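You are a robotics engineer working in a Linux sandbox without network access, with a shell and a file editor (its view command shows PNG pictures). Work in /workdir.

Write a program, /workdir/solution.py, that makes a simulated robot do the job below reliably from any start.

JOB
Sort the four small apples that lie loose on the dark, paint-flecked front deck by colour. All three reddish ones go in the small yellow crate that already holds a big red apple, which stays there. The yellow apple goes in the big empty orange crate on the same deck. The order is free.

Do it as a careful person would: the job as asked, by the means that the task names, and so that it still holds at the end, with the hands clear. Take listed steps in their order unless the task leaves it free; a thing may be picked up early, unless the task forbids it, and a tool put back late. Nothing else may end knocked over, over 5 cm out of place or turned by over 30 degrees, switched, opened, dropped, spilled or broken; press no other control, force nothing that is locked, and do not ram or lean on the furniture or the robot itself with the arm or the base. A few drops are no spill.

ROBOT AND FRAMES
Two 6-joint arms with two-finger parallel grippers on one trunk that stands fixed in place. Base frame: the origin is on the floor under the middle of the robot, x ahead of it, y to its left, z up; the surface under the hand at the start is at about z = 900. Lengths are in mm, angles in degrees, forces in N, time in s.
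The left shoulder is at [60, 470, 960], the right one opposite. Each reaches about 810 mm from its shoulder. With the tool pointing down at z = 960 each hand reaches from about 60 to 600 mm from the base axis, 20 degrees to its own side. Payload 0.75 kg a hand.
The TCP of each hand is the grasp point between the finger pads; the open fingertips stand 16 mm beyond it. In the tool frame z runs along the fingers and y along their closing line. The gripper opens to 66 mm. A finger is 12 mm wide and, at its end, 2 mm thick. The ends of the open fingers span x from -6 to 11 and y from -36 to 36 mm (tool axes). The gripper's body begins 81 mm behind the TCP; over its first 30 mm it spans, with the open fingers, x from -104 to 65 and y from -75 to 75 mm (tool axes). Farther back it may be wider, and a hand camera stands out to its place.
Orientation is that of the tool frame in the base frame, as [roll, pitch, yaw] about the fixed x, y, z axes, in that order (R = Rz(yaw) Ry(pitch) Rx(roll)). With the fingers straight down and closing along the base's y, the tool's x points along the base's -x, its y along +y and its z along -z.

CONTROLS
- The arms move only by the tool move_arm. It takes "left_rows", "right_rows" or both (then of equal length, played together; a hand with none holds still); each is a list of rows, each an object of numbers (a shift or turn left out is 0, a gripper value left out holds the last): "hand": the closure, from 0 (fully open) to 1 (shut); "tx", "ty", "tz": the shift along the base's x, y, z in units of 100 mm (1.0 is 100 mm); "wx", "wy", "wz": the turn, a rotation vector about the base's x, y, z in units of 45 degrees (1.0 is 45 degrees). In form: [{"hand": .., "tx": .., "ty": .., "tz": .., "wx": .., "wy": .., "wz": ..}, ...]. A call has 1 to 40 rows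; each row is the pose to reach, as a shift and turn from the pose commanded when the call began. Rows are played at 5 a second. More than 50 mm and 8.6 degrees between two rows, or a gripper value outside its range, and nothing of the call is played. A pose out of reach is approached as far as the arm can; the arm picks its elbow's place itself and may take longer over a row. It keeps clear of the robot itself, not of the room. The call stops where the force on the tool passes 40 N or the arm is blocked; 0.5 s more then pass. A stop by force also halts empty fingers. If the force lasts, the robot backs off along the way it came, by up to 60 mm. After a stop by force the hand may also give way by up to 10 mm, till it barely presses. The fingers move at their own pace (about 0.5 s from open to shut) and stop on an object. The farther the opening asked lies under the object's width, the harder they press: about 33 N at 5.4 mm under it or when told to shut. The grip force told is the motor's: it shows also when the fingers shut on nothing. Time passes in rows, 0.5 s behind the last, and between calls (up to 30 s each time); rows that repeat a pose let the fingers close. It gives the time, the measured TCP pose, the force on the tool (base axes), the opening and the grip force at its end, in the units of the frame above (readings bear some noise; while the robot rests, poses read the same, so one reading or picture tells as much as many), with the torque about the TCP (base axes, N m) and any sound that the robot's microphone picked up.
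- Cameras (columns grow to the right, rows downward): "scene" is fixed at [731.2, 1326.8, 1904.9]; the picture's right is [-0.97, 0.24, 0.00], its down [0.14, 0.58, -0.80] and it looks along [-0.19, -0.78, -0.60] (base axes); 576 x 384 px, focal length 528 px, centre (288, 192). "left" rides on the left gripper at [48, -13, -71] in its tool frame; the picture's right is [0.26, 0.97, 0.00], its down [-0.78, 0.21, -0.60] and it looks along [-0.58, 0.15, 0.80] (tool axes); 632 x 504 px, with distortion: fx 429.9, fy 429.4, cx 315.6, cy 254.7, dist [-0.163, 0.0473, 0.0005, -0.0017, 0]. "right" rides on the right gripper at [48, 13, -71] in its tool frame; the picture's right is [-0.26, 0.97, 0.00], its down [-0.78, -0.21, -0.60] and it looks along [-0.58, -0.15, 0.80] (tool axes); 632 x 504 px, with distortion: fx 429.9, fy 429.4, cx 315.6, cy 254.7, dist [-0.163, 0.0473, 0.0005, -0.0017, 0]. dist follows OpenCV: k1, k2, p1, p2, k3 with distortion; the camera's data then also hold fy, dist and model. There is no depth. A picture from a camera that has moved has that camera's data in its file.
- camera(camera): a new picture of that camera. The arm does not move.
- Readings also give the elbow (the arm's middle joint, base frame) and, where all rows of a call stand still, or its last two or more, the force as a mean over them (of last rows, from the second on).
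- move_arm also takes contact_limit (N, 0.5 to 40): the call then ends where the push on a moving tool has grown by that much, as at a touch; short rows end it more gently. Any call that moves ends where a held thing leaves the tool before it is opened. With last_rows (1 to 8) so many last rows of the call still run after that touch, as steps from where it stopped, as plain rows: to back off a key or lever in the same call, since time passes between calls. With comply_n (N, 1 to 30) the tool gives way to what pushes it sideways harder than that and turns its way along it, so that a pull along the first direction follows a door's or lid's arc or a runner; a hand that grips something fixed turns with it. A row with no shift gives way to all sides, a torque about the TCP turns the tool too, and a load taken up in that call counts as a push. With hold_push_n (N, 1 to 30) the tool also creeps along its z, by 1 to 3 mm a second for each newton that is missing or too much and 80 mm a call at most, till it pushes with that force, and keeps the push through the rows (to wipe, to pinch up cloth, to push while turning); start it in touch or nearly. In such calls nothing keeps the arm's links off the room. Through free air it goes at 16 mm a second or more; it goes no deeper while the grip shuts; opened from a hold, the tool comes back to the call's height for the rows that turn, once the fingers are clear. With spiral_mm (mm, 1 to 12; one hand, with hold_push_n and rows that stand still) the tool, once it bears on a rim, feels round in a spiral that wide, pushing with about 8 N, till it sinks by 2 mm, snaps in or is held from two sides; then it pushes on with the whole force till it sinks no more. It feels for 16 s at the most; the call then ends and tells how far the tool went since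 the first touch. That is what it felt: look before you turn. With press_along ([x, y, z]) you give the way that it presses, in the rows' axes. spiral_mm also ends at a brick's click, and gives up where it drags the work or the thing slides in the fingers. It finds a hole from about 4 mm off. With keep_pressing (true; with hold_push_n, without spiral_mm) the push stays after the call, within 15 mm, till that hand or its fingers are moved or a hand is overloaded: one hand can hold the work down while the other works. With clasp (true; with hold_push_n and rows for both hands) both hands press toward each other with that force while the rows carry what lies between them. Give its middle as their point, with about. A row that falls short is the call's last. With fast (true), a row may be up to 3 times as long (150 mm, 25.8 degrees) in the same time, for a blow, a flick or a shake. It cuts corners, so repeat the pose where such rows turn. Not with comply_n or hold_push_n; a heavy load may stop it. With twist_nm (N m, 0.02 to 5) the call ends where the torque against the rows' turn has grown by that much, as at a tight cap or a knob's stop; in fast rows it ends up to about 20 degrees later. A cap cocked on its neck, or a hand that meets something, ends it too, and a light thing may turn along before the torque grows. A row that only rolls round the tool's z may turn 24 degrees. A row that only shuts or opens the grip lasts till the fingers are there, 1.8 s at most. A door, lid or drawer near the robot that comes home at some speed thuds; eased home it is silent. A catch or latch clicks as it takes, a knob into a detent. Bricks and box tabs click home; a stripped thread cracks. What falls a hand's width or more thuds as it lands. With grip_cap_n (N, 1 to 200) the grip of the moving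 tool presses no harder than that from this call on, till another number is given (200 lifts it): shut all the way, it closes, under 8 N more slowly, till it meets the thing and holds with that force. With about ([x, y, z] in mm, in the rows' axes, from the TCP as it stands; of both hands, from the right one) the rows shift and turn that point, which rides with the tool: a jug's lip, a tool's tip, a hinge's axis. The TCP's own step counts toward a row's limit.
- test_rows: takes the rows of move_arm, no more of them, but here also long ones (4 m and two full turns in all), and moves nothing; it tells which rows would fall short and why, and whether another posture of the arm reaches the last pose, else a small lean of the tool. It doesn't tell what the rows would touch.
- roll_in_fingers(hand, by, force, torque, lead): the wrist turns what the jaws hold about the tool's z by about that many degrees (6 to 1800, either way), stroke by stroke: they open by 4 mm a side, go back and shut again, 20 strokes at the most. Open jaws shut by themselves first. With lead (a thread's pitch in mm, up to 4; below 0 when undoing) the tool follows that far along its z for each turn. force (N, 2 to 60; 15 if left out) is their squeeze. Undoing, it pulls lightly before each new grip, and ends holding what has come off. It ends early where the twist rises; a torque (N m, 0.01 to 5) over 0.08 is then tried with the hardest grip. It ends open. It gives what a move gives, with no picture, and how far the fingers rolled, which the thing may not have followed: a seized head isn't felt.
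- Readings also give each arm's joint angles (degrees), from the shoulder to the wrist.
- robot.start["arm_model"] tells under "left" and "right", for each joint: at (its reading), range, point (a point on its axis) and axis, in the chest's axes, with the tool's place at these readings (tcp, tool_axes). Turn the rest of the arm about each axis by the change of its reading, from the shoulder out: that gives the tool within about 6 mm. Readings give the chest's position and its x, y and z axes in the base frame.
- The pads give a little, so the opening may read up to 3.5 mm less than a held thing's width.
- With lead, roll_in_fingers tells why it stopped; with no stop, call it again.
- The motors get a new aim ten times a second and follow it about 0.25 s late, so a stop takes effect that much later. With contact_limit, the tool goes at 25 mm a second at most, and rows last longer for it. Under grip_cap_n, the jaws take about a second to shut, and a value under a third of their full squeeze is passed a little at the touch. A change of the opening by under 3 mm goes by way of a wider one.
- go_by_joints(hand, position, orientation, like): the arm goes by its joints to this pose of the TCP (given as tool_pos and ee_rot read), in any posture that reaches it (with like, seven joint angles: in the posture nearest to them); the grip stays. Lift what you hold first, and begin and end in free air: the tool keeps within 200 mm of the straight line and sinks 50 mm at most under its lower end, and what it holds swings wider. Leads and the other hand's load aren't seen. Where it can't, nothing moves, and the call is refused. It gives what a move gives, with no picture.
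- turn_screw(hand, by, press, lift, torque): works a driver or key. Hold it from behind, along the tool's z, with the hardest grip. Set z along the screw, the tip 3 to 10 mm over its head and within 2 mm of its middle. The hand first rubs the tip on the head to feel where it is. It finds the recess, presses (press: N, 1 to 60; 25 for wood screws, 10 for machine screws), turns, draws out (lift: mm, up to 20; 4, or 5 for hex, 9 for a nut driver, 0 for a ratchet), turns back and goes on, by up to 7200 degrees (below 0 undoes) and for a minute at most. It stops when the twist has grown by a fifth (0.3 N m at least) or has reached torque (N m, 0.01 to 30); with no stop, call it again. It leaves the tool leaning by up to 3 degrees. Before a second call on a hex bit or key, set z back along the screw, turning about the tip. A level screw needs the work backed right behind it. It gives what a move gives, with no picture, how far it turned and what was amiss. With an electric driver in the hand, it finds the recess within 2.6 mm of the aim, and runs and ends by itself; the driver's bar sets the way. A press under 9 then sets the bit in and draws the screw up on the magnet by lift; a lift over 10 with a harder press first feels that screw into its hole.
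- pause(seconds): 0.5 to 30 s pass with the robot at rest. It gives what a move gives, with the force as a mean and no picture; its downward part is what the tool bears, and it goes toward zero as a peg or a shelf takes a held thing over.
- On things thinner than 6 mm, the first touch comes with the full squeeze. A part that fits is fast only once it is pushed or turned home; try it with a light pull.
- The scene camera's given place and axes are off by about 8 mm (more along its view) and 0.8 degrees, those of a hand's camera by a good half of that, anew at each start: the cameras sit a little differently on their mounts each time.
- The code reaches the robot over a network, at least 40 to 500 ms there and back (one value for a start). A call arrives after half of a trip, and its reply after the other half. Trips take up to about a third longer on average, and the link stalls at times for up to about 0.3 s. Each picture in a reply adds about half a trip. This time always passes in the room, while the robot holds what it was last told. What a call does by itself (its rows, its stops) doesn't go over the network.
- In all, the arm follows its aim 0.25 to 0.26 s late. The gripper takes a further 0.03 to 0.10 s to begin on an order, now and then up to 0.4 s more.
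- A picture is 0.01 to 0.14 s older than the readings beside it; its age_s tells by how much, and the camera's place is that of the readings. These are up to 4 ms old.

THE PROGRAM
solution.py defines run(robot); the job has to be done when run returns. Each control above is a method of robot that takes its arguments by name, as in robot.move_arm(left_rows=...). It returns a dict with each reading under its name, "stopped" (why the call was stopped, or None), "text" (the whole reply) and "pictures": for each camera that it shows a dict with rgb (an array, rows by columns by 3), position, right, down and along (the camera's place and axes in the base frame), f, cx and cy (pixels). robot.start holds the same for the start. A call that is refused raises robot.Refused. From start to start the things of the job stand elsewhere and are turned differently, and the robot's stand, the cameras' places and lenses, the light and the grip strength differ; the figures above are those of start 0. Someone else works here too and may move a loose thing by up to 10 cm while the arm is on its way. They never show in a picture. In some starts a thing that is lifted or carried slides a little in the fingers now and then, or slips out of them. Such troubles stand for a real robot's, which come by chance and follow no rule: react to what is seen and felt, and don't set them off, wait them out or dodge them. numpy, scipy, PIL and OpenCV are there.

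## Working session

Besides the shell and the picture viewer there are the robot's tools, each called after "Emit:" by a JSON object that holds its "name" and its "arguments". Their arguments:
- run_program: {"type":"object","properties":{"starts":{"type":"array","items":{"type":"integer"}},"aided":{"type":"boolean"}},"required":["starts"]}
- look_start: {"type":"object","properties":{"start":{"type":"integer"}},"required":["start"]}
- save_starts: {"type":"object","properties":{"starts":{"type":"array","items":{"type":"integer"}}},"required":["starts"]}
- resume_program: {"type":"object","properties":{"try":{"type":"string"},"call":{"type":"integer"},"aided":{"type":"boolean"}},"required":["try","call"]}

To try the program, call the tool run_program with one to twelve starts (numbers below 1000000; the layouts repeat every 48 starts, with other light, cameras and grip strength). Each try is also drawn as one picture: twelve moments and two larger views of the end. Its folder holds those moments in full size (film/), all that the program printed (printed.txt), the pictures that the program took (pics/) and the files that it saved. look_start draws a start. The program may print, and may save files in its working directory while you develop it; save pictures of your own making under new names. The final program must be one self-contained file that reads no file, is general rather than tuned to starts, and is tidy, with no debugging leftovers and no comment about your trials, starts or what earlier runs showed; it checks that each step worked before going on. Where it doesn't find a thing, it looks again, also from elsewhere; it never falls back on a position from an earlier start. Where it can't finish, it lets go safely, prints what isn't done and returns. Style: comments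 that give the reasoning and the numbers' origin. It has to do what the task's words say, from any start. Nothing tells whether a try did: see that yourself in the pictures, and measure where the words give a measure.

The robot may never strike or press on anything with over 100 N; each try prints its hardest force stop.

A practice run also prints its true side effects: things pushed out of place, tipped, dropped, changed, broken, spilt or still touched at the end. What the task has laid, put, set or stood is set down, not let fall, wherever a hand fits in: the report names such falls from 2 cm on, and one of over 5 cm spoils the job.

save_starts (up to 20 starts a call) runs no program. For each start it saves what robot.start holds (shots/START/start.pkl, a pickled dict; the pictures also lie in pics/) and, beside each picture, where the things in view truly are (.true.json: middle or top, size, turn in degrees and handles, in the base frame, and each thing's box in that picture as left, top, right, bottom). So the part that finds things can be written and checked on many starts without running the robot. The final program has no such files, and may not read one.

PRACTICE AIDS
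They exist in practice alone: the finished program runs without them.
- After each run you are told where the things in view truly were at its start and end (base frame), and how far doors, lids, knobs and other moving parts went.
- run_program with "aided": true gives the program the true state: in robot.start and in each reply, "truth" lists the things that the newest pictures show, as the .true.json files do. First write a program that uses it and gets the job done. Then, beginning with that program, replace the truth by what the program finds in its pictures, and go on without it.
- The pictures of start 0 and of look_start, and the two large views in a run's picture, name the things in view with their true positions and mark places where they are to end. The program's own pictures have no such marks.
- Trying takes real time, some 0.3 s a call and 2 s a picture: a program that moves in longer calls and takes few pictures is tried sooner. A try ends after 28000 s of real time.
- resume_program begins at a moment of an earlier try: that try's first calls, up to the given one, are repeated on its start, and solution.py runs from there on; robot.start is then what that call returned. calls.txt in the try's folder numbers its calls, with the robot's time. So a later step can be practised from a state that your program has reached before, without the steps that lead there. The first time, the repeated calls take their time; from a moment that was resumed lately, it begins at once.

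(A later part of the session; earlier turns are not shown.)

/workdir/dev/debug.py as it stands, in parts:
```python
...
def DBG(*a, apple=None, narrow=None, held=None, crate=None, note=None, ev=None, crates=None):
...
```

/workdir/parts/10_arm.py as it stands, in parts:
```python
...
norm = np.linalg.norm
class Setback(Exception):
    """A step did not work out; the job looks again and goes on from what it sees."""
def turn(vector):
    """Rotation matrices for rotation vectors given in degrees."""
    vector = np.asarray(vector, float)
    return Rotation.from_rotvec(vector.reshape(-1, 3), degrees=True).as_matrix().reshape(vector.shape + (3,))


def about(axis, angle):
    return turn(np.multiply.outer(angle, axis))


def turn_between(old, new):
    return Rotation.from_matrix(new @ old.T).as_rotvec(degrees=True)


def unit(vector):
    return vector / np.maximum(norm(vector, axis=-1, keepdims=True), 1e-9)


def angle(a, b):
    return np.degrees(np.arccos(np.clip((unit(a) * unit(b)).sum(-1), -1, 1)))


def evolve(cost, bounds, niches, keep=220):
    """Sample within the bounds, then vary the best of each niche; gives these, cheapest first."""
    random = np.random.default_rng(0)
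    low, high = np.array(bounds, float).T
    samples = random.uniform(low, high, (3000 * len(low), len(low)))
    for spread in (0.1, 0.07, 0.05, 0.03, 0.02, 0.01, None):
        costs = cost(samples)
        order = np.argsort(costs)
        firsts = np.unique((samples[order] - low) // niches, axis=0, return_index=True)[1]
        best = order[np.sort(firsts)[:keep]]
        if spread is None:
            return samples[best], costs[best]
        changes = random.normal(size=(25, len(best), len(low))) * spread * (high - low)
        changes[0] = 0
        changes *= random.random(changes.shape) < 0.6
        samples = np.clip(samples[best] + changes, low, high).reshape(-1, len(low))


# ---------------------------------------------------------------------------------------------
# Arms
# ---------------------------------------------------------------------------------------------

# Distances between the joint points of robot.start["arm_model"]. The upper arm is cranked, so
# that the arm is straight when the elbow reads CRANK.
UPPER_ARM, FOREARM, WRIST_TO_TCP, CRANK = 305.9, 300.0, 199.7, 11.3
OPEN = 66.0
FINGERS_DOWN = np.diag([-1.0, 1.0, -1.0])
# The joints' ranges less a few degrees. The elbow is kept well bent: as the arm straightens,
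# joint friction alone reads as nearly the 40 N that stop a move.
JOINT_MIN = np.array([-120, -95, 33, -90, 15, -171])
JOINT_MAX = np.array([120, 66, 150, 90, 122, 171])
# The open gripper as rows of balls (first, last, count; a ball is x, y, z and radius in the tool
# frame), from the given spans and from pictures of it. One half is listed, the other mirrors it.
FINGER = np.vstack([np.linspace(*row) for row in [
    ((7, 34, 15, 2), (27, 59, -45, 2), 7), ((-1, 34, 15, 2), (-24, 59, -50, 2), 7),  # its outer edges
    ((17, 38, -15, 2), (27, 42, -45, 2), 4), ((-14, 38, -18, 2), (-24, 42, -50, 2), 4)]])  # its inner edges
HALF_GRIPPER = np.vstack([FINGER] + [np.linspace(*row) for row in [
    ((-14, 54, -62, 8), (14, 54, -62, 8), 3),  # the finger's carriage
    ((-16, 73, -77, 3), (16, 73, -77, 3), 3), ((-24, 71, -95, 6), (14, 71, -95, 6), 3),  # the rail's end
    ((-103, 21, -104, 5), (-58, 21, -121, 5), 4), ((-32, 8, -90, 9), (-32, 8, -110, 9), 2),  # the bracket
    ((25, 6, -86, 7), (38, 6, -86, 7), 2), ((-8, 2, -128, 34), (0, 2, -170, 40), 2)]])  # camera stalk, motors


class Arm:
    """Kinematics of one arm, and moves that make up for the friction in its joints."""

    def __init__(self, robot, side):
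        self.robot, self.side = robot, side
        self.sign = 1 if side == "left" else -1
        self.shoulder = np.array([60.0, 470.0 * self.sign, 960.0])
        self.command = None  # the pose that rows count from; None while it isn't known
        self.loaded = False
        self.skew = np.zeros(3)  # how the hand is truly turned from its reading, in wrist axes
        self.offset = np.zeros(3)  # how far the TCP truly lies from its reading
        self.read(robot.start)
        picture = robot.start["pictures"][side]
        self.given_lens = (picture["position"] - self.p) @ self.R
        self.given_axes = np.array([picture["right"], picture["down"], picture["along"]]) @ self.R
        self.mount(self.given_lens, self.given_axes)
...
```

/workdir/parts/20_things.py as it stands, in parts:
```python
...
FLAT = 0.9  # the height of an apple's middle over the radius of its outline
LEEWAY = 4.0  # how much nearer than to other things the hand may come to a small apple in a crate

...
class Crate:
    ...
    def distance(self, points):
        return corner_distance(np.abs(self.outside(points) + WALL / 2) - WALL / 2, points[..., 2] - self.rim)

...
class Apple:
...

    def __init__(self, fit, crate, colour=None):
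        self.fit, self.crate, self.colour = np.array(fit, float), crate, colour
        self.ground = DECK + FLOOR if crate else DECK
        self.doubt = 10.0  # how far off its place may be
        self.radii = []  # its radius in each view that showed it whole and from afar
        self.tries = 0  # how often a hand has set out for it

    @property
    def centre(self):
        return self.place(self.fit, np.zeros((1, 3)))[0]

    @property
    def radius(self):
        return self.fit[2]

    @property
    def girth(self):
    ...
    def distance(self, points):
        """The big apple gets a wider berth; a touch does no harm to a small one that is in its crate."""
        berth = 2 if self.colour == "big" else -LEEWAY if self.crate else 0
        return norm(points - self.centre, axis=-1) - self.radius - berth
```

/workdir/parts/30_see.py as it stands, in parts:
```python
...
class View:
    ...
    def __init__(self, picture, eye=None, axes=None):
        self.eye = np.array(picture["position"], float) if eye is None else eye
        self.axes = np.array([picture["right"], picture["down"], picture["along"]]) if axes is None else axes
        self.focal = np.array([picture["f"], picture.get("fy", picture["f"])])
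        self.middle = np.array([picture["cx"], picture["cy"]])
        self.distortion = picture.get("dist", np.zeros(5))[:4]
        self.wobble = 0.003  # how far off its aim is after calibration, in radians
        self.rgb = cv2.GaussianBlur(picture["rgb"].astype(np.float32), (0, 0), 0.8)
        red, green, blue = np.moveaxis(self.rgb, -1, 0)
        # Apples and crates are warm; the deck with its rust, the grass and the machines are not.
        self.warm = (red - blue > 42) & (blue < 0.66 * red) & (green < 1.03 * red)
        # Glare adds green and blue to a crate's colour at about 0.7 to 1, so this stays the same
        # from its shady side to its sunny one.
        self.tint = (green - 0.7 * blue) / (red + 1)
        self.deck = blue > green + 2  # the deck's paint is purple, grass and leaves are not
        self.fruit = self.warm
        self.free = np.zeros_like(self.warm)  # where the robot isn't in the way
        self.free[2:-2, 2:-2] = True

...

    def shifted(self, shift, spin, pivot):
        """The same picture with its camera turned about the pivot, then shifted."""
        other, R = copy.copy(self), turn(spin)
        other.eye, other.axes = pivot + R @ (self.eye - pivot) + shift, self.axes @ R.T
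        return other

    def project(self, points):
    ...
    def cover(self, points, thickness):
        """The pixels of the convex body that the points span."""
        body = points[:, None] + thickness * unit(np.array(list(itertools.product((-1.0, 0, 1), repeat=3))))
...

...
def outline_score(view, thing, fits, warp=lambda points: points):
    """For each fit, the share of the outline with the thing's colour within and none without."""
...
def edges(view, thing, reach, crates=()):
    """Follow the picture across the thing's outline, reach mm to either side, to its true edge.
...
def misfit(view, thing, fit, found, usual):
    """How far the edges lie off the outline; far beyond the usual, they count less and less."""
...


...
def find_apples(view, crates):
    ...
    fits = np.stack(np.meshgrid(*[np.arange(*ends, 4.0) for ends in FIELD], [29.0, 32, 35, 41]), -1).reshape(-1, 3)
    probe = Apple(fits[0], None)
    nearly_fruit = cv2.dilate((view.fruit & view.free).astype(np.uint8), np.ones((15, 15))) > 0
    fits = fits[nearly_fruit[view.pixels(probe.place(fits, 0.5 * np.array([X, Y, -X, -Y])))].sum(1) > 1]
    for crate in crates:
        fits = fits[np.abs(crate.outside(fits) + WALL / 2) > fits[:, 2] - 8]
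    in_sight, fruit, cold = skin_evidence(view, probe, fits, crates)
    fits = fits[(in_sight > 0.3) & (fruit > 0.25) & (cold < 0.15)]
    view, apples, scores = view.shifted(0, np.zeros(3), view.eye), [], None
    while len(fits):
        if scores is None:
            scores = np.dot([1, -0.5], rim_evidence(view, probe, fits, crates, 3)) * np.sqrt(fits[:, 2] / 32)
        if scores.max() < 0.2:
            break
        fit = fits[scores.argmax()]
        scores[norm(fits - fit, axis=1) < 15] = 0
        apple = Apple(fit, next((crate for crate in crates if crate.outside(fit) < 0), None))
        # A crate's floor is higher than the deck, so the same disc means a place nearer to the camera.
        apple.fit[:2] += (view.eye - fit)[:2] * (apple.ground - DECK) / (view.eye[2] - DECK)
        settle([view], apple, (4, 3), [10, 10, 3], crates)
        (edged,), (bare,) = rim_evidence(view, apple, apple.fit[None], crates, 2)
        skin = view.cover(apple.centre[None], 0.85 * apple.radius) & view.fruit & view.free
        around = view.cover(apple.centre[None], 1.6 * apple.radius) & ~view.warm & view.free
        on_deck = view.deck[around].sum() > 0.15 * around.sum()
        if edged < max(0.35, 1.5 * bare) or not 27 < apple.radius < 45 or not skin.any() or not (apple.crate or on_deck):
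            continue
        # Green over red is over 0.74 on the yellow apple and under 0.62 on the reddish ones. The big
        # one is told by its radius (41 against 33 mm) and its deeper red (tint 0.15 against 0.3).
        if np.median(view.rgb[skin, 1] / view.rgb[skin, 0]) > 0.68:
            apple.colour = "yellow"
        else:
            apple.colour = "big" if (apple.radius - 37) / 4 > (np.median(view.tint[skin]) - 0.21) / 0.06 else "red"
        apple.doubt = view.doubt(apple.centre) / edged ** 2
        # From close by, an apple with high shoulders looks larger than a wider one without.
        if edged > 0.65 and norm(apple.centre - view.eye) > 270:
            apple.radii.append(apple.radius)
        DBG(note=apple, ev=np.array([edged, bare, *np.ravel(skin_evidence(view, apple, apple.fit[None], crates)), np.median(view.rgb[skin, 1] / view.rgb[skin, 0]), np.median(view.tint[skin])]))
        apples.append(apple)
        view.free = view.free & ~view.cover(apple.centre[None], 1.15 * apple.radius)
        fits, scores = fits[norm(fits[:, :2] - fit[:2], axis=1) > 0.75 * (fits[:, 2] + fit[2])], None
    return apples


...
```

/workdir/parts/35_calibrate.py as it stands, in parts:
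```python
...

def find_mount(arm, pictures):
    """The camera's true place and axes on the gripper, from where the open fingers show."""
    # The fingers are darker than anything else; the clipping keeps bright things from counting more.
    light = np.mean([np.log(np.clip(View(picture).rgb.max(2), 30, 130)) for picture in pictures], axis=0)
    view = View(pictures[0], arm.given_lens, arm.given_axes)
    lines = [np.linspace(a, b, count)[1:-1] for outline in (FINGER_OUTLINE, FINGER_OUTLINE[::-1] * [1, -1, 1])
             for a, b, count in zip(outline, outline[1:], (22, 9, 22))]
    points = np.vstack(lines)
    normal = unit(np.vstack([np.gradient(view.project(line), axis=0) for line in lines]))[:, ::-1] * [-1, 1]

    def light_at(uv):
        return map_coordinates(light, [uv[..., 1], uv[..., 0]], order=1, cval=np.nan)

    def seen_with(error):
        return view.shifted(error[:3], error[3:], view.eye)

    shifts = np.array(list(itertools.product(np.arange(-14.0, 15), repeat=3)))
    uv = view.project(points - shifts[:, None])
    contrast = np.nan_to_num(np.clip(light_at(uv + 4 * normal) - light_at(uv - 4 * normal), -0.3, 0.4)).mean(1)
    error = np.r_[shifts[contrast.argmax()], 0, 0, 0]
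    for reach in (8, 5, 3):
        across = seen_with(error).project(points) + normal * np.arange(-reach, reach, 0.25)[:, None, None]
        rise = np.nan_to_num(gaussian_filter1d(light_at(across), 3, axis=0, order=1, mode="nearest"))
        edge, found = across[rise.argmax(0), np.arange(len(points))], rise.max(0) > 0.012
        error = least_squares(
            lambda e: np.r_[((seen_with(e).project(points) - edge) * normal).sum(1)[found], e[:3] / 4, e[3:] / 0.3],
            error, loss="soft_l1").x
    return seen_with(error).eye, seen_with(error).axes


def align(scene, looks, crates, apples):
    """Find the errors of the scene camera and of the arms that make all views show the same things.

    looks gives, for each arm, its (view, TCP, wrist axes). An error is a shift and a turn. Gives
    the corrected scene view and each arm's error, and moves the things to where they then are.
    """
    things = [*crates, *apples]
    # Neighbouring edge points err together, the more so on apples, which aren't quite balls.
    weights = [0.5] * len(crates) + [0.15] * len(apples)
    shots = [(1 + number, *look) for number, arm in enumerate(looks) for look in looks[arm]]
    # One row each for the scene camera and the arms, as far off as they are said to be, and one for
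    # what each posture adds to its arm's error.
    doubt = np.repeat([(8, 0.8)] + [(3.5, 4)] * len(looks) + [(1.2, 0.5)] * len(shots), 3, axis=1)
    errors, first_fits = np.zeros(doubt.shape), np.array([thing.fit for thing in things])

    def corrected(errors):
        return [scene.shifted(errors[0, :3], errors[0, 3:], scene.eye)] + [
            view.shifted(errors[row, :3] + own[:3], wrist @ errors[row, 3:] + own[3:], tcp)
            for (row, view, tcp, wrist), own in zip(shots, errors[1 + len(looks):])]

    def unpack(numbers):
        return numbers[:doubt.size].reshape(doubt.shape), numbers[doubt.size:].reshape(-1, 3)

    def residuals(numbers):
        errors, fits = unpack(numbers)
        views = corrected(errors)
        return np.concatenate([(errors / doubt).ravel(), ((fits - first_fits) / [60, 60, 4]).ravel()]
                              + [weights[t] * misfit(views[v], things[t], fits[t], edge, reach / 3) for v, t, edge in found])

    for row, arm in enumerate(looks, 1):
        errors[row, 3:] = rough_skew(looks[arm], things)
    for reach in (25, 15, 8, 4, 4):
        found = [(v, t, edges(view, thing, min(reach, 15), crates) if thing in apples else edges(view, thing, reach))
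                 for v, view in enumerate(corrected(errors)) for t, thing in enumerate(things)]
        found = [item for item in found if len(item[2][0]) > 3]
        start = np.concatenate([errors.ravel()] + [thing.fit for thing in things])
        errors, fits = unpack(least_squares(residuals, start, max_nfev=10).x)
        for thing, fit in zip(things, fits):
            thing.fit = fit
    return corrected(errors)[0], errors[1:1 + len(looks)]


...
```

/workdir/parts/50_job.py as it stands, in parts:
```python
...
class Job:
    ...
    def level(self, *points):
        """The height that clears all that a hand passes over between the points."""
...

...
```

```bash
cd /workdir && ls /tmp/*.pkl; cat > /tmp/c2.py <<'E'
import pickle,numpy as np,collections
np.set_printoptions(precision=2,suppress=True,linewidth=200)
R=pickle.load(open('/tmp/col.pkl','rb'));G=collections.defaultdict(list)
for r in R:
    red,g,b=r[5].T;h=(g-b)/(red-b)
    G[(r[3],r[0])].append((np.percentile(h,8)-.08*np.mean(red>=250),r[2],np.percentile(h,28),r[4] is not None))
for k in sorted(G):
    v=np.array(G[k]);s=v[:,1]>0;c=v[:,3]>0
    f=lambda x:np.percentile(x,[0,50,100]) if len(x) else '-'
    print(k,len(v),'scene',f(v[s&~c,0]),'hand',f(v[~s&~c,0]),'in crate',f(v[c,0]),'p28',f(v[:,2]))
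E
python /tmp/c2.py; cat dev/plantest.py
```

```text
/tmp/col.pkl
/tmp/info_008_start2.pkl
/tmp/info_009_start1.pkl
/tmp/info_009_start11.pkl
/tmp/info_009_start13.pkl
/tmp/info_009_start15.pkl
/tmp/info_009_start19.pkl
/tmp/info_009_start4.pkl
/tmp/info_009_start6.pkl
/tmp/info_009_start9.pkl
/tmp/tt.pkl
(58.0, '008_start2') 18 scene [0.55 0.55 0.55] hand [0.51 0.65 0.7 ] in crate [0.51 0.53 0.53] p28 [0.56 0.58 0.96]
(58.0, '009_start1') 22 scene [0.56 0.57 0.57] hand [0.53 0.56 0.57] in crate [0.51 0.51 0.51] p28 [0.54 0.55 0.75]
(58.0, '009_start11') 19 scene [0.51 0.52 0.52] hand [0.55 0.61 0.75] in crate [0.49 0.49 0.54] p28 [0.55 0.56 0.85]
(58.0, '009_start13') 53 scene [0.58 0.59 0.6 ] hand [0.5  0.53 0.81] in crate [0.46 0.5  0.65] p28 [0.57 0.71 0.99]
(58.0, '009_start15') 20 scene [0.52 0.53 0.53] hand [0.48 0.53 0.62] in crate [0.51 0.52 0.53] p28 [0.57 0.58 0.8 ]
(58.0, '009_start19') 42 scene [0.68 0.69 0.69] hand [0.6  0.64 0.71] in crate [0.56 0.57 0.66] p28 [0.64 0.65 0.77]
(58.0, '009_start4') 48 scene [0.61 0.64 0.64] hand [0.64 0.67 0.68] in crate [0.54 0.57 0.71] p28 [0.64 0.65 0.79]
(58.0, '009_start6') 17 scene [0.57 0.57 0.58] hand [0.53 0.63 0.73] in crate [0.52 0.59 0.6 ] p28 [0.65 0.66 0.85]
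(58.0, '009_start9') 55 scene [0.62 0.63 0.64] hand [0.5  0.62 0.66] in crate [0.48 0.56 0.72] p28 [0.63 0.69 0.93]
(60.0, '008_start2') 12 scene [0.17 0.17 0.18] hand [0.16 0.18 0.2 ] in crate [0.13 0.14 0.16] p28 [0.19 0.21 0.31]
(60.0, '009_start1') 25 scene [0.17 0.17 0.17] hand [0.07 0.14 0.25] in crate [0.22 0.24 0.28] p28 [0.2  0.29 0.36]
(60.0, '009_start11') 21 scene [0.12 0.13 0.14] hand [0.18 0.18 0.25] in crate [0.15 0.16 0.21] p28 [0.19 0.24 0.35]
(60.0, '009_start13') 59 scene [0.12 0.13 0.14] hand [0.12 0.17 0.22] in crate [0.11 0.14 0.36] p28 [0.16 0.26 0.54]
(60.0, '009_start15') 22 scene [0.12 0.12 0.13] hand [0.2  0.23 0.25] in crate [0.17 0.18 0.22] p28 [0.17 0.2  0.31]
(60.0, '009_start19') 36 scene [0.16 0.17 0.17] hand [0.1  0.22 0.25] in crate [0.1  0.15 0.26] p28 [0.18 0.2  0.41]
(60.0, '009_start4') 42 scene [0.14 0.14 0.15] hand [0.16 0.18 0.21] in crate [0.1  0.18 0.28] p28 [0.19 0.32 0.35]
(60.0, '009_start6') 18 scene [0.14 0.15 0.15] hand [0.15 0.17 0.28] in crate [0.14 0.16 0.17] p28 [0.19 0.2  0.35]
(60.0, '009_start9') 49 scene [0.11 0.12 0.13] hand [0.1  0.14 0.28] in crate [0.14 0.19 0.4 ] p28 [0.15 0.27 0.58]
(61.0, '008_start2') 18 scene [0.27 0.27 0.27] hand [0.2  0.25 0.3 ] in crate [0.23 0.25 0.3 ] p28 [0.26 0.31 0.4 ]
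(61.0, '009_start1') 28 scene [0.15 0.17 0.18] hand [0.2  0.21 0.3 ] in crate [0.24 0.24 0.24] p28 [0.22 0.24 0.36]
(61.0, '009_start11') 16 scene [0.14 0.14 0.15] hand [0.15 0.23 0.27] in crate [0.19 0.2  0.21] p28 [0.24 0.26 0.33]
(61.0, '009_start13') 50 scene [0.2  0.22 0.24] hand [0.13 0.23 0.28] in crate - p28 [0.2  0.28 0.48]
(61.0, '009_start15') 25 scene [0.21 0.22 0.22] hand [0.17 0.23 0.26] in crate [0.22 0.23 0.27] p28 [0.28 0.3  0.31]
(61.0, '009_start19') 46 scene [0.28 0.28 0.29] hand [0.19 0.25 0.31] in crate - p28 [0.27 0.31 0.4 ]
(61.0, '009_start4') 53 scene [0.19 0.22 0.26] hand [0.17 0.23 0.27] in crate [0.1  0.31 0.43] p28 [0.21 0.32 0.54]
(61.0, '009_start6') 18 scene [0.27 0.28 0.28] hand [0.15 0.22 0.29] in crate [0.23 0.26 0.27] p28 [0.28 0.31 0.35]
(61.0, '009_start9') 46 scene [0.24 0.25 0.26] hand [0.16 0.23 0.26] in crate [0.14 0.23 0.29] p28 [0.26 0.32 0.48]
(66.0, '008_start2') 19 scene [0.33 0.39 0.4 ] hand [0.25 0.32 0.37] in crate [0.29 0.33 0.38] p28 [0.34 0.44 0.47]
(66.0, '009_start1') 19 scene [0.27 0.27 0.32] hand [0.18 0.3  0.31] in crate [0.27 0.31 0.33] p28 [0.29 0.36 0.39]
(66.0, '009_start11') 21 scene [0.36 0.36 0.38] hand [0.22 0.27 0.35] in crate [0.23 0.24 0.28] p28 [0.26 0.42 0.44]
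(66.0, '009_start13') 53 scene [0.26 0.27 0.27] hand [0.23 0.26 0.3 ] in crate [0.19 0.26 0.27] p28 [0.27 0.33 0.42]
(66.0, '009_start15') 23 scene [0.31 0.32 0.32] hand [0.24 0.27 0.42] in crate [0.24 0.24 0.33] p28 [0.28 0.4  0.44]
(66.0, '009_start19') 44 scene [0.32 0.38 0.4 ] hand [0.18 0.3  0.41] in crate - p28 [0.26 0.44 0.53]
(66.0, '009_start4') 26 scene [0.27 0.28 0.29] hand [0.22 0.26 0.37] in crate [0.24 0.29 0.32] p28 [0.3  0.34 0.47]
(66.0, '009_start6') 19 scene [0.23 0.24 0.24] hand [0.2  0.26 0.39] in crate [0.24 0.24 0.25] p28 [0.28 0.3  0.43]
(66.0, '009_start9') 53 scene [0.23 0.25 0.25] hand [0.19 0.23 0.35] in crate [0.22 0.25 0.36] p28 [0.28 0.29 0.57]
(80.0, '008_start2') 15 scene - hand - in crate [-0.01  0.03  0.04] p28 [0.03 0.06 0.08]
(80.0, '009_start1') 27 scene - hand - in crate [0.01 0.03 0.04] p28 [0.02 0.07 0.07]
(80.0, '009_start11') 17 scene - hand - in crate [0.01 0.02 0.04] p28 [0.02 0.06 0.06]
(80.0, '009_start13') 48 scene - hand - in crate [-0.06 -0.01 -0.  ] p28 [0.02 0.03 0.04]
(80.0, '009_start15') 21 scene - hand - in crate [-0.    0.01  0.02] p28 [0.02 0.05 0.05]
(80.0, '009_start19') 39 scene - hand - in crate [-0.06  0.04  0.04] p28 [0.02 0.06 0.07]
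(80.0, '009_start4') 38 scene - hand - in crate [-0.04  0.03  0.03] p28 [0.02 0.05 0.06]
(80.0, '009_start6') 19 scene - hand - in crate [-0.02  0.02  0.03] p28 [0.01 0.06 0.07]
(80.0, '009_start9') 47 scene - hand - in crate [-0.06  0.02  0.03] p28 [0.03 0.06 0.06]
exec(open('/workdir/dev/load.py').read())
for s in map(int,sys.argv[1:]):
    d,T=shot(s);C,A=from_truth(T);arms={h:Arm(Fake(d),h) for h in('left','right')};print('start',s,C['yellow'].fit,C['orange'].fit)
    todo=[a for a in A if a.colour=='yellow']+sorted([a for a in A if a.colour=='red'],key=lambda a:a.radius)
    for a,more in zip(todo,(0,2,1,0)):
        t0=time.time();arm=arms['left' if a.colour=='yellow' else 'right'];cr=C['orange' if a.colour=='yellow' else 'yellow'];A.remove(a);th=[*C.values()]+A
        (p,R),held,c=plan_release(arm,cr.floor(),th,a.radius,more);t1=time.time()
        n=about(Z,a.t['yaw']+60)[:,0] if a.radius>SNUG else None
        (g,G),cg=plan_grasp(arm,a,th,held[2],R[2],n);t2=time.time()
        (p,R),held,c=plan_release(arm,cr.floor(),th,a.radius,more,held,G[2])
        spot=p+R@held;q=arm.joints(p,R)
        print('  r%.0f grasp c%.1f gap %.0f lean %.0f el %.0f spin %.0f off %s| place c%.1f gap %.0f/%.0f lean %.0f el %.0f spin %.0f elbow %.0f depth %.0f short %.0f tip %.0f'%(a.radius*2,cg,grasp_clearance(arm,g,G,a,th),angle(G[2],-Z),57*G[2,1],arm.joints(g,G)[5],'' if n is None else '%.0f'%(57*np.cross(n,G[:,1])[2]),c,clearance(arm,p,R,th,907),min(t.distance(spot) for t in th)-a.radius,angle(R[2],-Z),57*R[2,1],q[5],q[2],held[2],spot[2]-907-FLAT*a.radius,angle(R[2],G[2])),((spot[:2]-cr.fit[:2])@about(Z,cr.fit[2])[:2,:2]).round(),'%.1f %.1f'%(t1-t0,t2-t1))
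        A.append(Apple([*spot[:2],a.radius],cr))
```

```bash
cd /workdir && cp -r parts dev/parts_v1 && python - <<'E'
s=open('parts/10_arm.py').read()
head=s[:s.index('# ---------------------------------------------------------------------------------------------\n# Arms')]
new='''# ---------------------------------------------------------------------------------------------
# Arms
# ---------------------------------------------------------------------------------------------

# Distances between the joint points of robot.start["arm_model"]. The upper arm is cranked, so
# that the arm is straight when the elbow reads CRANK.
UPPER_ARM, FOREARM, WRIST_TO_TCP, CRANK = 305.9, 300.0, 199.7, 11.3
# Joint angles q are those of waist, shoulder, elbow, forearm roll, wrist pitch and spin. These
# limits are their ranges less a few degrees, and 15 degrees short of a straight elbow or wrist.
JOINT_MIN = np.array([-120, -95, 27, -90, 15, -171])
JOINT_MAX = np.array([120, 66, 150, 90, 122, 171])
# Where shoulder and elbow move in opposite senses, their friction of up to 6 N m reads as a force
# on the arm's lever. On a lever shorter than this, that comes near the 40 N that stop a move.
STRETCHED = 165.0
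OPEN, EMPTY = 66.0, 25.0  # the full opening, and one below which the fingers hold no apple
FINGERS_DOWN = np.diag([-1.0, 1.0, -1.0])
# The open gripper as rows of balls (first, last, count; a ball is x, y, z and radius in the tool
# frame), from the given spans and from pictures of it. One half is listed, the other mirrors it.
FINGER = np.vstack([np.linspace(*row) for row in [
    ((7, 34, 15, 2), (27, 59, -45, 2), 7), ((-1, 34, 15, 2), (-24, 59, -50, 2), 7),  # its outer edges
    ((17, 38, -15, 2), (27, 42, -45, 2), 4), ((-14, 38, -18, 2), (-24, 42, -50, 2), 4)]])  # its inner edges
HALF_GRIPPER = np.vstack([FINGER] + [np.linspace(*row) for row in [
    ((-14, 54, -62, 8), (14, 54, -62, 8), 3),  # the finger's carriage
    ((-16, 73, -77, 3), (16, 73, -77, 3), 3), ((-24, 71, -95, 6), (14, 71, -95, 6), 3),  # the rail's end
    ((-103, 21, -104, 5), (-58, 21, -121, 5), 4), ((-32, 8, -90, 9), (-32, 8, -110, 9), 2),  # the bracket
    ((25, 6, -86, 7), (38, 6, -86, 7), 2), ((-8, 2, -128, 34), (0, 2, -170, 40), 2)]])  # camera stalk, motors


def lever(q):
    """The elbow's distance from the line between shoulder and TCP, in the arm's plane."""
    bend, roll, pitch = np.radians([q[..., 2] - CRANK, q[..., 3], q[..., 4]])
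    hand = WRIST_TO_TCP * (np.cos(pitch) + 1j * np.sin(pitch) * np.cos(roll))
    return UPPER_ARM * np.sin(np.minimum(np.angle(UPPER_ARM + np.exp(1j * bend) * (FOREARM + hand)), np.pi / 2))


class Arm:
    """One arm: its true joint angles q and TCP pose p, R, and moves that make up for its friction."""

    def __init__(self, robot, side):
        self.robot, self.side = robot, side
        self.sign = 1 if side == "left" else -1
        self.shoulder = np.array([60.0, 470.0 * self.sign, 960.0])
        self.bias = np.zeros(6)  # how far the joints truly stand from their readings
        self.offset = np.zeros(3)  # how far the shoulder truly lies from its given place
        self.loaded = False
        self.read(robot.start)
        self.goal, self.sense = self.q, np.ones(6)  # where the joints were sent, and which way they went last
        self.command = None  # the joint angles that rows count from; None while they aren't known
        picture = robot.start["pictures"][side]
        self.given_lens = (picture["position"] - self.p) @ self.R
        self.given_axes = camera_axes(picture) @ self.R
        self.mount(self.given_lens, self.given_axes)

    # Readings

    def read(self, reply):
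        self.locate(np.array(reply[self.side + "_tool_pos"], float),
                    Rotation.from_euler("xyz", reply[self.side + "_ee_rot"], degrees=True).as_matrix())
        self.opening = reply[self.side + "_opening"]
        DBG(setattr(self, 'force', np.array(reply[self.side + "_ft_force"], float)) or '')

    def locate(self, p, R):
        self.q = self.joints(p + self.offset, R) + self.bias
        self.p, self.R = self.pose(self.q)

    def as_read(self, q):
        p, R = self.pose(q - self.bias)
        return p - self.offset, R

    def photograph(self):
        """A picture from the hand. Its camera's place is a fresher reading of the pose, too."""
        picture = self.robot.camera(camera=self.side)["pictures"][self.side]
        R = Rotation.from_matrix(camera_axes(picture).T @ self.given_axes).as_matrix()
        self.locate(picture["position"] - R @ self.given_lens, R)
        return picture

    def mount(self, lens, axes):
        """Set the camera's place and axes in the tool frame. Its housing lies behind the lens."""
        self.lens, self.lens_axes = lens, axes
        self.gripper = np.vstack([HALF_GRIPPER, HALF_GRIPPER * [1, -1, 1, 1], np.r_[lens - 12.5 * axes[2], 13]])

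    def camera(self, q, error=np.zeros(12)):
        """The camera's place and axes. An error adds to bias (6) and offset (3), and turns the camera (3)."""
        p, R = self.pose(q + error[..., :6])
        R = R @ turn(error[..., 9:])
        return p + error[..., 6:9] + R @ self.lens, self.lens_axes @ np.swapaxes(R, -1, -2)

    def correct(self, error):
        """Take in the error that a calibration has found."""
        self.bias, self.q, self.goal, self.command = np.array([self.bias, self.q, self.goal, self.command]) + error[:6]
        self.offset, self.shoulder = np.array([self.offset, self.shoulder]) + error[6:9]
        self.p, self.R = self.pose(self.q)
        self.mount(turn(error[9:]) @ self.lens, self.lens_axes @ turn(error[9:]).T)

    # Kinematics and shape

    def joints(self, p, R):
        """Joint angles (elbow up) for poses; a pose out of reach gives a straight elbow."""
        wrist = p - WRIST_TO_TCP * R[..., 2] - self.shoulder
        cos_bend = ((wrist ** 2).sum(-1) - UPPER_ARM ** 2 - FOREARM ** 2) / (2 * UPPER_ARM * FOREARM)
        bend = np.arccos(np.clip(cos_bend, -1, 1))
        waist = np.arctan2(wrist[..., 1], wrist[..., 0])
        upper = (np.arctan2(norm(wrist[..., :2], axis=-1), wrist[..., 2])
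                 - np.arctan2(FOREARM * np.sin(bend), UPPER_ARM + FOREARM * np.cos(bend)))
        waist, upper, bend = np.degrees([waist, upper, bend])
        m = about(Y, -upper - bend) @ about(Z, -waist) @ R
        roll, pitch, spin = np.degrees([np.arctan2(m[..., 1, 2], m[..., 0, 2]),
                                        np.arccos(np.clip(m[..., 2, 2], -1, 1)),
                                        np.arctan2(m[..., 2, 1], -m[..., 2, 0])])
        return np.stack([waist, upper - CRANK, bend + CRANK, roll, pitch, spin], -1)

    def pose(self, q):
        waist, upper, elbow, roll, pitch, spin = q.T
        fore = about(Z, waist) @ about(Y, upper + elbow)
        R = fore @ about(Z, roll) @ about(Y, pitch) @ about(Z, spin)
        return self.elbow(q) + FOREARM * fore[..., 2] + WRIST_TO_TCP * R[..., 2], R

    def elbow(self, q):
        return self.shoulder + UPPER_ARM * (about(Z, q[..., 0]) @ about(Y, q[..., 1] + CRANK))[..., 2]

    def attitude(self, p, lean, side_lean, spin):
        """Fingers down, then leaning away from the shoulder and sideways, spun about their length.

        With no spin they close across the arm's plane and the camera is on the shoulder's side.
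        """
        out = p - self.shoulder
        bearing = np.degrees(np.arctan2(out[..., 1], out[..., 0]))
        return about(Z, bearing) @ about(Y, -lean) @ about(X, side_lean) @ about(Z, spin) @ FINGERS_DOWN

    def least_lean(self, p, span=585.0):
        """The outward lean at which the wrist is no farther than span from the shoulder."""
        out = p - self.shoulder
        far = norm(out, axis=-1)
        at_tcp = np.arccos(np.clip((far ** 2 + WRIST_TO_TCP ** 2 - span ** 2) / (2 * far * WRIST_TO_TCP), -1, 1))
        return np.maximum(0, np.degrees(np.arccos(-out[..., 2] / far) - at_tcp))

    def gripper_points(self, p, R):
        return p[..., None, :] + self.gripper[:, :3] @ np.swapaxes(R, -1, -2)

    def fingers(self):
        """Points along each finger's edges, in the tool frame and at the present opening."""
        return [(FINGER[:, :3] - (OPEN - self.opening) / 2 * Y) * [1, side, 1] for side in (-1, 1)]

    def limbs(self):
        """The arm as a few convex parts, each given by points and a thickness round them."""
        body = self.gripper_points(self.p, self.R)[self.gripper[:, 2] < -55]
        bones = [self.shoulder, self.elbow(self.q), self.p - WRIST_TO_TCP * self.R[:, 2], body.mean(0)]
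        return ([(self.p + finger @ self.R.T, 8) for finger in self.fingers()] + [(body, 16)]
                + [(np.array(ends), 42) for ends in itertools.pairwise(bones)])

    # Moves

    def lifted(self, q, height):
        """Shoulder and elbow lift together, the wrist gives a little: near the deck, that is straight up."""
        way = np.array([0, -1, -0.2, 0, 0.3, 0])
        return q + way * height / norm(self.pose(q + way)[0] - self.pose(q)[0])

    def above(self, q, level):
        """Lifted, if need be, till all of the hand and what it holds is above the level."""
        for _ in range(2):
            p, R = self.pose(q)
            lowest = min((self.gripper_points(p, R)[:, 2] - self.gripper[:, 3]).min(), p[2] - 40 * self.loaded)
            q = self.lifted(q, max(level - lowest, 0))
        return q

    def travel(self, q, level):
        """Go up to the level, and over to the joint angles or, if they are lower, to above them."""
        start, *between, end = [self.above(point, level) for point in
                                np.linspace(self.above(self.goal, level), self.above(q, level), 10)]
        way = [start]
        for point in [point for point in between if lever(point) > STRETCHED] + [end]:
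            last = way[-1]
            # A stretched arm goes over a ridge, so that shoulder and elbow first both lift, then both sink.
            if min(lever(last), lever(point)) < STRETCHED and (point - last)[1:3].prod() < 0:
                ridge = (last + point) / 2
                ridge[1:3] = np.minimum(last, point)[1:3] - 2
                way.append(ridge)
            way.append(point)
        self.move(*way)

    def touch_down(self, q, step):
        """The last stretch of a descent. The hand will end as much too low or high as it is now, so aim off by that."""
        self.move(self.lifted(q, np.clip(self.pose(self.goal)[0][2] - self.p[2], -4, 10)), step=step)

    def grip(self, opening):
        self.move(self.goal, hand=1 - opening / OPEN)

    def move(self, *goals, step=35.0, **extra):
        """Pass through the joint angles, by about step mm a row. A stop that friction explains doesn't end that."""
        way = []
        for start, end in itertools.pairwise([self.goal, *goals]):
            count = max(norm(self.pose(end)[0] - self.pose(start)[0]) / step, np.abs(end - start).max() / 7)
            way += list(np.linspace(start, end, int(count) + 2)[1:])
        for _ in range(8):
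            stopped = self.play([self.lead(q) for q in way], extra)
            if not stopped:
                return
            DBG('  STOP', stopped[:100], self.q, lever(self.q), self.force)
            self.goal = self.q
            if "force" not in stopped or lever(self.q) > STRETCHED:
                break
            way = way[np.argmin(norm(way - self.q, axis=1)) + 1:] or way[-1:]
        raise Setback(f"the {self.side} arm: {stopped}")

    def lead(self, q):
        """The command that takes the joints on to q.

        Each comes to rest off its command by an amount that depends on the way it went last (readings
        against commands; the shoulder's is for a reach of 500 mm). Left so, a lifted hand ends 35 mm low.
        """
        self.sense = np.where(np.abs(q - self.goal) > 0.01, q - self.goal, self.sense)
        self.goal = q
        lag = np.where(self.sense > 0, [-0.1, 0.3, -0.07, 0, -0.17, 0], [0.1, 2.45, 0.8, 0, 0.35, 0])
        lag[1] *= norm((self.pose(q)[0] - self.shoulder)[:2]) / 500
        return q - lag

    def play(self, commands, extra):
        """Send commands as rows of at most 50 mm and 8.6 degrees. Gives the reason if they weren't all played."""
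        if self.command is None:
            self.anchor()
        steps = []
        for start, end in itertools.pairwise([self.command, *commands]):
            (p0, R0), (p1, R1) = self.pose(start), self.pose(end)
            count = max(norm(p1 - p0) / 47, norm(turn_between(R0, R1)) / 7.3)
            steps += list(np.linspace(start, end, int(count) + 2)[1:])
        # 16 rows turn by 120 degrees at most, where rotation vectors still add up nearly straight.
        for first in range(0, len(steps), 16):
            p0, R0 = self.as_read(self.command)
            part = steps[first:first + 16]
            rows = [dict(zip(("tx", "ty", "tz", "wx", "wy", "wz"), np.r_[(p - p0) / 100, turn_between(R0, R) / 45].tolist()),
                         **extra) for p, R in map(self.as_read, part)]
            reply = self.robot.move_arm(**{self.side + "_rows": rows})
            self.read(reply)
            if reply["stopped"] or "out of reach" in reply["text"]:
                self.command = self.q if "now the measured one" in reply["text"] else None
                return reply["stopped"] or "out of reach"
            self.command = part[-1]
        return None

    def anchor(self):
        """Make the command known: only go_by_joints takes an absolute one."""
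        command = self.lifted(self.q, 8)
        p, R = self.as_read(command)
        like = np.insert((command - self.bias) * [-self.sign, 1, 1, -self.sign, 1, -self.sign], 2, 0)
        self.read(self.robot.go_by_joints(hand=self.side, position=p.tolist(), like=like.tolist(),
                                          orientation=Rotation.from_matrix(R).as_euler("xyz", degrees=True).tolist()))
        self.command = command
'''
head=head.replace('''def evolve(''','''def camera_axes(picture):
    return np.array([picture["right"], picture["down"], picture["along"]])


def evolve(''')
open('parts/10_arm.py','w').write(head+new)
E
```

```text
(no output)
```

```bash
cd /workdir && python - <<'E'
import re
def sub(f,pairs):
    s=open(f).read()
    for a,b in pairs:
        assert s.count(a)==1,(f,a,s.count(a))
        s=s.replace(a,b)
    open(f,'w').write(s)
sub('parts/10_arm.py',[('''        self.move(self.lifted(q, np.clip(self.pose(self.goal)[0][2] - self.p[2], -4, 10)), step=step)
''','''        try:
            self.move(self.lifted(q, np.clip(self.pose(self.goal)[0][2] - self.p[2], -4, 10)), step=step)
        except Setback:
            if norm(self.p - self.pose(q)[0]) > 10:  # a touch just short of the end is as good as arriving
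                raise
''')])
sub('parts/20_things.py',[('''    def __init__(self, fit, crate, colour=None):
        self.fit, self.crate, self.colour = np.array(fit, float), crate, colour
''','''    def __init__(self, fit, crate):
        self.fit, self.crate = np.array(fit, float), crate
        self.big = self.radius > BIG
'''),('''        self.radii = []  #''','''        self.hues = []  # its hue in each view that showed it
        self.radii = []  #'''),
('''    @property
    def centre(self):''','''    def inherit(self, earlier):
        self.hues, self.radii, self.tries = earlier.hues + self.hues, earlier.radii + self.radii, earlier.tries

    @property
    def colour(self):
        """Hues are under 0.40 on the reddish apples and over 0.50 on the yellow one."""
        return "big" if self.big else "yellow" if np.median(self.hues) > 0.45 else "red"

    @property
    def centre(self):'''),
('berth = 2 if self.colour == "big" else','berth = 2 if self.big else'),
('LEEWAY = 4.0','BIG = 37.0  # a radius between the small apples\' (29 to 34 mm) and the big one\'s (41 mm)\nLEEWAY = 4.0')])
sub('parts/30_see.py',[('np.array([picture["right"], picture["down"], picture["along"]]) if','camera_axes(picture) if'),
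('''    def shifted(self, shift, spin, pivot):
        """The same picture with its camera turned about the pivot, then shifted."""
        other, R = copy.copy(self), turn(spin)
        other.eye, other.axes = pivot + R @ (self.eye - pivot) + shift, self.axes @ R.T
        return other
''','''    def placed(self, eye, axes):
        """The same picture with its camera elsewhere."""
        other = copy.copy(self)
        other.eye, other.axes = eye, axes
        return other

    def shifted(self, error):
        """The error is a shift and a turn of the camera."""
        return self.placed(self.eye + error[:3], self.axes @ turn(error[3:]).T)
'''),
('view.shifted(0, np.zeros(3), view.eye), [], None','copy.copy(view), [], None'),
('scores[norm(fits - fit, axis=1) < 15] = 0','scores[(norm(fits - fit, axis=1) < 15) & ((fits[:, 2] > BIG) == (fit[2] > BIG))] = 0'),
('''        skin = view.cover(apple.centre[None], 0.85 * apple.radius) & view.fruit & view.free
''','''        skin = view.cover(apple.centre[None], 0.92 * apple.radius) & view.warm & view.free
'''),
('''        # Green over red is over 0.74 on the yellow apple and under 0.62 on the reddish ones. The big
        # one is told by its radius (41 against 33 mm) and its deeper red (tint 0.15 against 0.3).
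        if np.median(view.rgb[skin, 1] / view.rgb[skin, 0]) > 0.68:
            apple.colour = "yellow"
        else:
            apple.colour = "big" if (apple.radius - 37) / 4 > (np.median(view.tint[skin]) - 0.21) / 0.06 else "red"
''','''        # This hue runs from 0 for red to 1 for yellow. The big apple is a deeper red than the others:
        # a good quarter of it is under 0.08, against 0.15 at the least.
        red, green, blue = view.rgb[skin].T
        hue = (green - blue) / (red - blue)
        if not apple.big == (apple.radius > BIG) == (np.percentile(hue, 28) < 0.115):
            continue
        # Reddish apples are partly yellow, so the reddest part tells. Overexposed red looks yellower.
        apple.hues.append(np.percentile(hue, 8) - 0.08 * np.mean(red >= 250))
'''),
('np.median(view.rgb[skin, 1] / view.rgb[skin, 0]), np.median(view.tint[skin])]))','apple.hues[0], np.percentile(hue, 28)]))')])
s=open('parts/35_calibrate.py').read()
s=s.replace('''    def seen_with(error):
        return view.shifted(error[:3], error[3:], view.eye)

''','').replace('seen_with(','view.shifted(')
s=s[:s.index('def align(')]+'''def align(scene, looks, crates, apples):
    """Find the errors of the scene camera and of the arms that make all views show the same things.

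    looks gives, for each arm, its views with the joint angles that they were taken at. Gives the
    corrected scene view and each arm's error, and moves the things to where they then are.
    """
    things = [*crates, *apples]
    first_fits = np.array([thing.fit for thing in things])
    # Neighbouring edge points err together, the more so on apples, which aren't quite balls.
    weights = [0.5] * len(crates) + [0.15] * len(apples)

    def unpack(numbers):
        errors, fits = np.split(numbers[6:], [len(looks) * len(ARM_DOUBT)])
        errors = dict(zip(looks, errors.reshape(len(looks), -1)))
        views = [view.placed(*arm.camera(q, errors[arm])) for arm in looks for view, q in looks[arm]]
        return [scene.shifted(numbers[:6])] + views, errors, fits.reshape(-1, 3)

    def residuals(numbers):
        views, errors, fits = unpack(numbers)
        parts = [numbers[:6] / SCENE_DOUBT, ((fits - first_fits) / [60, 60, 4]).ravel()]
        for arm, error in errors.items():
            # All of an arm's errors together leave the fingertips only some millimetres off.
            q = np.mean([q for _, q in looks[arm]], axis=0)
            parts += [error / ARM_DOUBT, (arm.pose(q + error[:6])[0] + error[6:9] - arm.pose(q)[0]) / 5]
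        return np.concatenate(parts + [weights[t] * misfit(views[v], things[t], fits[t], edge, reach / 3)
                                       for v, t, edge in found])

    numbers = np.concatenate([np.zeros(6), *[rough_error(arm, looks[arm], things) for arm in looks], *first_fits])
    views, errors, _ = unpack(numbers)
    for reach in (25, 15, 8, 4, 4):
        found = [(v, t, edges(view, thing, min(reach, 15), crates) if thing in apples else edges(view, thing, reach))
                 for v, view in enumerate(views) for t, thing in enumerate(things)]
        found = [item for item in found if len(item[2][0]) > 3]
        numbers = least_squares(residuals, numbers, max_nfev=10, ftol=1e-4).x
        views, errors, fits = unpack(numbers)
        for thing, fit in zip(things, fits):
            thing.fit = fit
    DBG('align', *[f"{v}{'yo'[t]}:{(np.abs(misfit(views[v], things[t], fits[t], e, 10)) < 2).sum()}/{len(e[0])}" for v, t, e in found if t < 2])
    return views[0], errors


def rough_error(arm, looks, things):
    """A first guess: the wrist's errors, which are the large ones, and a level shift for all others."""
    def cost(trials):
        total = (norm(trials[:, 3:], axis=1) / 100) ** 2
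        for view, q in looks:
            eye, axes = arm.camera(q, np.pad(trials, [(0, 0), (3, 4)]))
            back = np.swapaxes(axes, 1, 2) @ view.axes
            for thing in things:
                total -= outline_score(view, thing, thing.fit, lambda points: (points - eye[:, None]) @ back + view.eye)
        return total

    return np.pad(evolve(cost, [(-10, 10)] * 3 + [(-50, 50)] * 2, [5, 4, 7, 50, 50], keep=25)[0][0], (3, 4))
'''
s=s.replace('''

def find_mount''','''
# How far off the scene camera is said to be, and how large the parts of an arm's error usually are.
SCENE_DOUBT = np.repeat([8, 0.8], 3)
ARM_DOUBT = np.array([1, 0.6, 1, 2.5, 2, 3, 5, 4, 4, 0.45, 0.45, 0.45])


def find_mount''').replace(')])\n\n# How far off',')])\n# How far off')
open('parts/35_calibrate.py','w').write(s)
E
cat > parts/40_plan.py <<'E'


# ---------------------------------------------------------------------------------------------
# Planning
# ---------------------------------------------------------------------------------------------

PAD = 3.0  # the pads' middle, in the tool's x
STANDOFF = 58.0  # with an apple's middle this far ahead, the fingertips are 8 mm clear of its top
MACHINE = 800.0  # the machine behind the crates overhangs the deck from a little beyond this x
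REACH = 755.0  # how far from the shoulder a hand can grasp on the deck, leaning by 60 degrees
UNFIT = 1000.0  # the cost of a pose that can't be used

# Lean beyond the least that reaches, side lean and spin.
ATTITUDES = [(-15, 40), (-40, 40), (-175, 175)]


def clearance(arm, p, R, things, ground):
    """The gripper's least distance from the things, the machine and what the apple lies on.

    The ground's height is known better than the things' places, so it is granted 6 mm.
    """
    points = arm.gripper_points(p, R)
    gaps = [points[..., 2] - ground + 6, MACHINE - points[..., 0]] + [t.distance(points) for t in things]
    return (np.min(gaps, axis=0) - arm.gripper[:, 3]).min(-1)


def tightness(gap):
    """A cost for coming close: none from 16 mm on, steep below the 6 mm that places may be off."""
    return (np.maximum(16 - gap, 0) / 5) ** 2 + np.maximum(6 - gap, 0) ** 2 + UNFIT * (gap < -4)


def strain(arm, q):
    """A cost for a stretched arm, whose friction reads as force, and for a wound-up wrist."""
    beyond = np.maximum(JOINT_MIN - q + arm.bias, q - arm.bias - JOINT_MAX).max(-1)
    return ((np.maximum(STRETCHED + 10 - lever(q), 0) / 45) ** 3 + (np.maximum(112 - lever(q), 0) / 2) ** 2
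            + (np.maximum(48 - q[..., 2], 0) / 15) ** 2 + (q[..., 3] / 60) ** 2 + (q[..., 5] / 300) ** 2
            + (UNFIT + 100 * beyond) * (beyond > 0))


def tipping(up, other, snug):
    """A cost for setting an apple down at another tilt than it lay, both given as up in tool axes.

    Up to 15 degrees or so it rocks back, beyond that it rolls. One that fills the gripper must not
    roll about any axis but the closing line, or it jams between the open fingers.
    """
    return 4 * np.tanh((angle(up, other) / 22) ** 2) + snug * (np.degrees(up[..., 1] - other[..., 1]) / 7) ** 2


def grasp_clearance(arm, p, R, apple, things):
    """The clearance on the way to a grasp, which runs along the fingers."""
    near = [t for t in things if t is not apple and t.distance(apple.centre) < 220]
    return np.min([clearance(arm, p - back * R[..., 2], R, near, apple.ground) for back in (0, 20, 40, STANDOFF)], axis=0)


def way_out(R):
    """The steepest direction in which the open fingers slide off an apple without pushing it."""
    closing = R[..., 1]
    return unit(Z - closing * closing[..., 2:])


def plan_grasps(arm, apple, things, narrow, depth=3.0, up=None):
    """Attitudes to grasp the apple in, with their costs, cheapest first.

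    The apple's middle is to lie depth beyond the TCP. If narrow is given, the fingers are to close
    along that direction; if up is, the apple will be set down with that tool direction upward.
    """
    def attitudes(v):
        return arm.attitude(apple.centre, arm.least_lean(apple.centre) + v[:, 0], v[:, 1], v[:, 2])

    def cost(v):
        R = attitudes(v)
        p = apple.centre - R @ [PAD, 0, depth]
        total = (np.maximum(*[strain(arm, arm.joints(p - back * R[:, :, 2], R)) for back in (0, STANDOFF + 25)])
                 + tightness(grasp_clearance(arm, p, R, apple, things) - 2) + (angle(R[:, 2], -Z) / 40) ** 2)
        # Apples are up to 10 % wider slantwise than across, so the closing line is kept level.
        total += (np.degrees(R[:, 2, 1]) / (15 if narrow is None else 3)) ** 2
        if narrow is not None:
            total += (np.degrees(R[:, :, 1] @ np.cross(Z, narrow)) / 8) ** 2
        return total if up is None else total + tipping(R[:, 2], up, narrow is not None)

    samples, costs = evolve(cost, ATTITUDES, [15, 20, 20])
    return attitudes(samples), costs


def plan_release(arm, area, things, radius, snug, more, ups, up_costs, in_hand=None):
    """The cheapest pose to let an apple go in, such that so many more can follow it.

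    The area gives bounds for two numbers and a function that makes ground points of them. The
    apple is upright when one of the tool directions ups is, each at its cost. Before the grasp,
    its place in the hand is still to be chosen. Gives the pose, that place and the cost.
    """
    bounds, ground_points = area
    middle = ground_points(np.mean(bounds, axis=1)[None])[0]
    things = [t for t in things if t.distance(middle) < 300]

    def poses(v):
        spot = ground_points(v[:, :2]) + FLAT * radius * Z
        R = arm.attitude(spot, arm.least_lean(spot) + v[:, 2], v[:, 3], v[:, 4])
        held = PAD * X + v[:, 5:6] * Z if in_hand is None else np.broadcast_to(in_hand, spot.shape)
        return spot + np.maximum(v[:, 6:], 0) * Z - np.einsum("nij,nj->ni", R, held), R, spot, held

    def room_cost(v):
        p, R, _, held = poses(v)
        # Where the hand doesn't fit in all the way, it may stop a little short of the ground.
        short = np.maximum(v[:, 6], 0)
        return (strain(arm, arm.joints(p, R)) + tightness(release_clearance(arm, p, R, held, radius, things, middle[2]))
                + (held[:, 2] / 7) ** 2 + short / 2 + (np.maximum(short - 8, 0) / 2) ** 2)

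    def cost(v):
        return room_cost(v) + (tipping(poses(v)[1][:, None, 2], ups, snug) + up_costs).min(1)

    samples, own = evolve(cost, [*bounds, *ATTITUDES, (-1, 4 if snug else 7), (-30, 30)],
                          [15, 15, 1000, 1000, 120, 1000, 1000])
    p, R, spot, held = poses(samples)
    total = own
    if more:
        # after[i, j]: what release j costs on top once an apple lies at spot i.
        to_hand = (norm(arm.gripper_points(p, R) - spot[:, None, None], axis=-1) - arm.gripper[:, 3]).min(-1)
        gap = np.minimum(to_hand, norm(spot - spot[:, None], axis=-1) - radius) - radius + LEEWAY
        after = np.minimum(tightness(gap), 200)
        second = room_cost(samples) + after
        total = own + (second if more == 1 else second + (second[:, None] + after).min(-1)).min(-1)
    best = total.argmin()
    return (p[best], R[best]), held[best], own[best]


def release_clearance(arm, p, R, in_hand, radius, things, ground):
    """The clearance of the hand and the apple in it at a release, and of the hand on its way out."""
    centre = p + np.einsum("...ij,...j->...i", R, in_hand)
    return np.min([clearance(arm, p + out * way_out(R), R, things, ground) for out in (0, 25)]
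                  + [t.distance(centre) - radius + 2 for t in things], axis=0)


def plan_look(arm, point, distance, level, slant, wrist=None):
    """Joint angles at which the hand is above the level and its camera sees the point from about that distance.

    It looks down on it as steeply as it can; slant is the angle off the vertical that still does.
    wrist, if given, is the forearm roll and wrist pitch to come near to.
    """
    def poses(v):
        R = arm.attitude(point, v[:, 0], v[:, 1], v[:, 2])
        # The point is to show in the picture's upper middle, which the fingers leave free.
        ray = R @ (unit(np.array([0, -0.22, 1])) @ arm.lens_axes)
        return point - distance * v[:, 3:] * ray - R @ arm.lens, R, ray

    def cost(v):
        p, R, ray = poses(v)
        q = arm.joints(p, R)
        total = (2 * strain(arm, q) + tightness(clearance(arm, p, R, [], level - 10))
                 + (angle(ray, -Z) / slant) ** 2 + ((v[:, 3] - 1) / 0.15) ** 2)
        return total if wrist is None else total + (norm(q[:, 3:5] - wrist, axis=1) / 12) ** 2

    samples, costs = evolve(cost, [(-30, 80), *ATTITUDES[1:], (0.7, 2)], [30, 40, 60, 10])
    if costs[0] >= UNFIT:
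        raise Setback(f"the {arm.side} hand can't look there")
    return arm.joints(*poses(samples[:1])[:2])[0]
E
```

```text
(no output)
```

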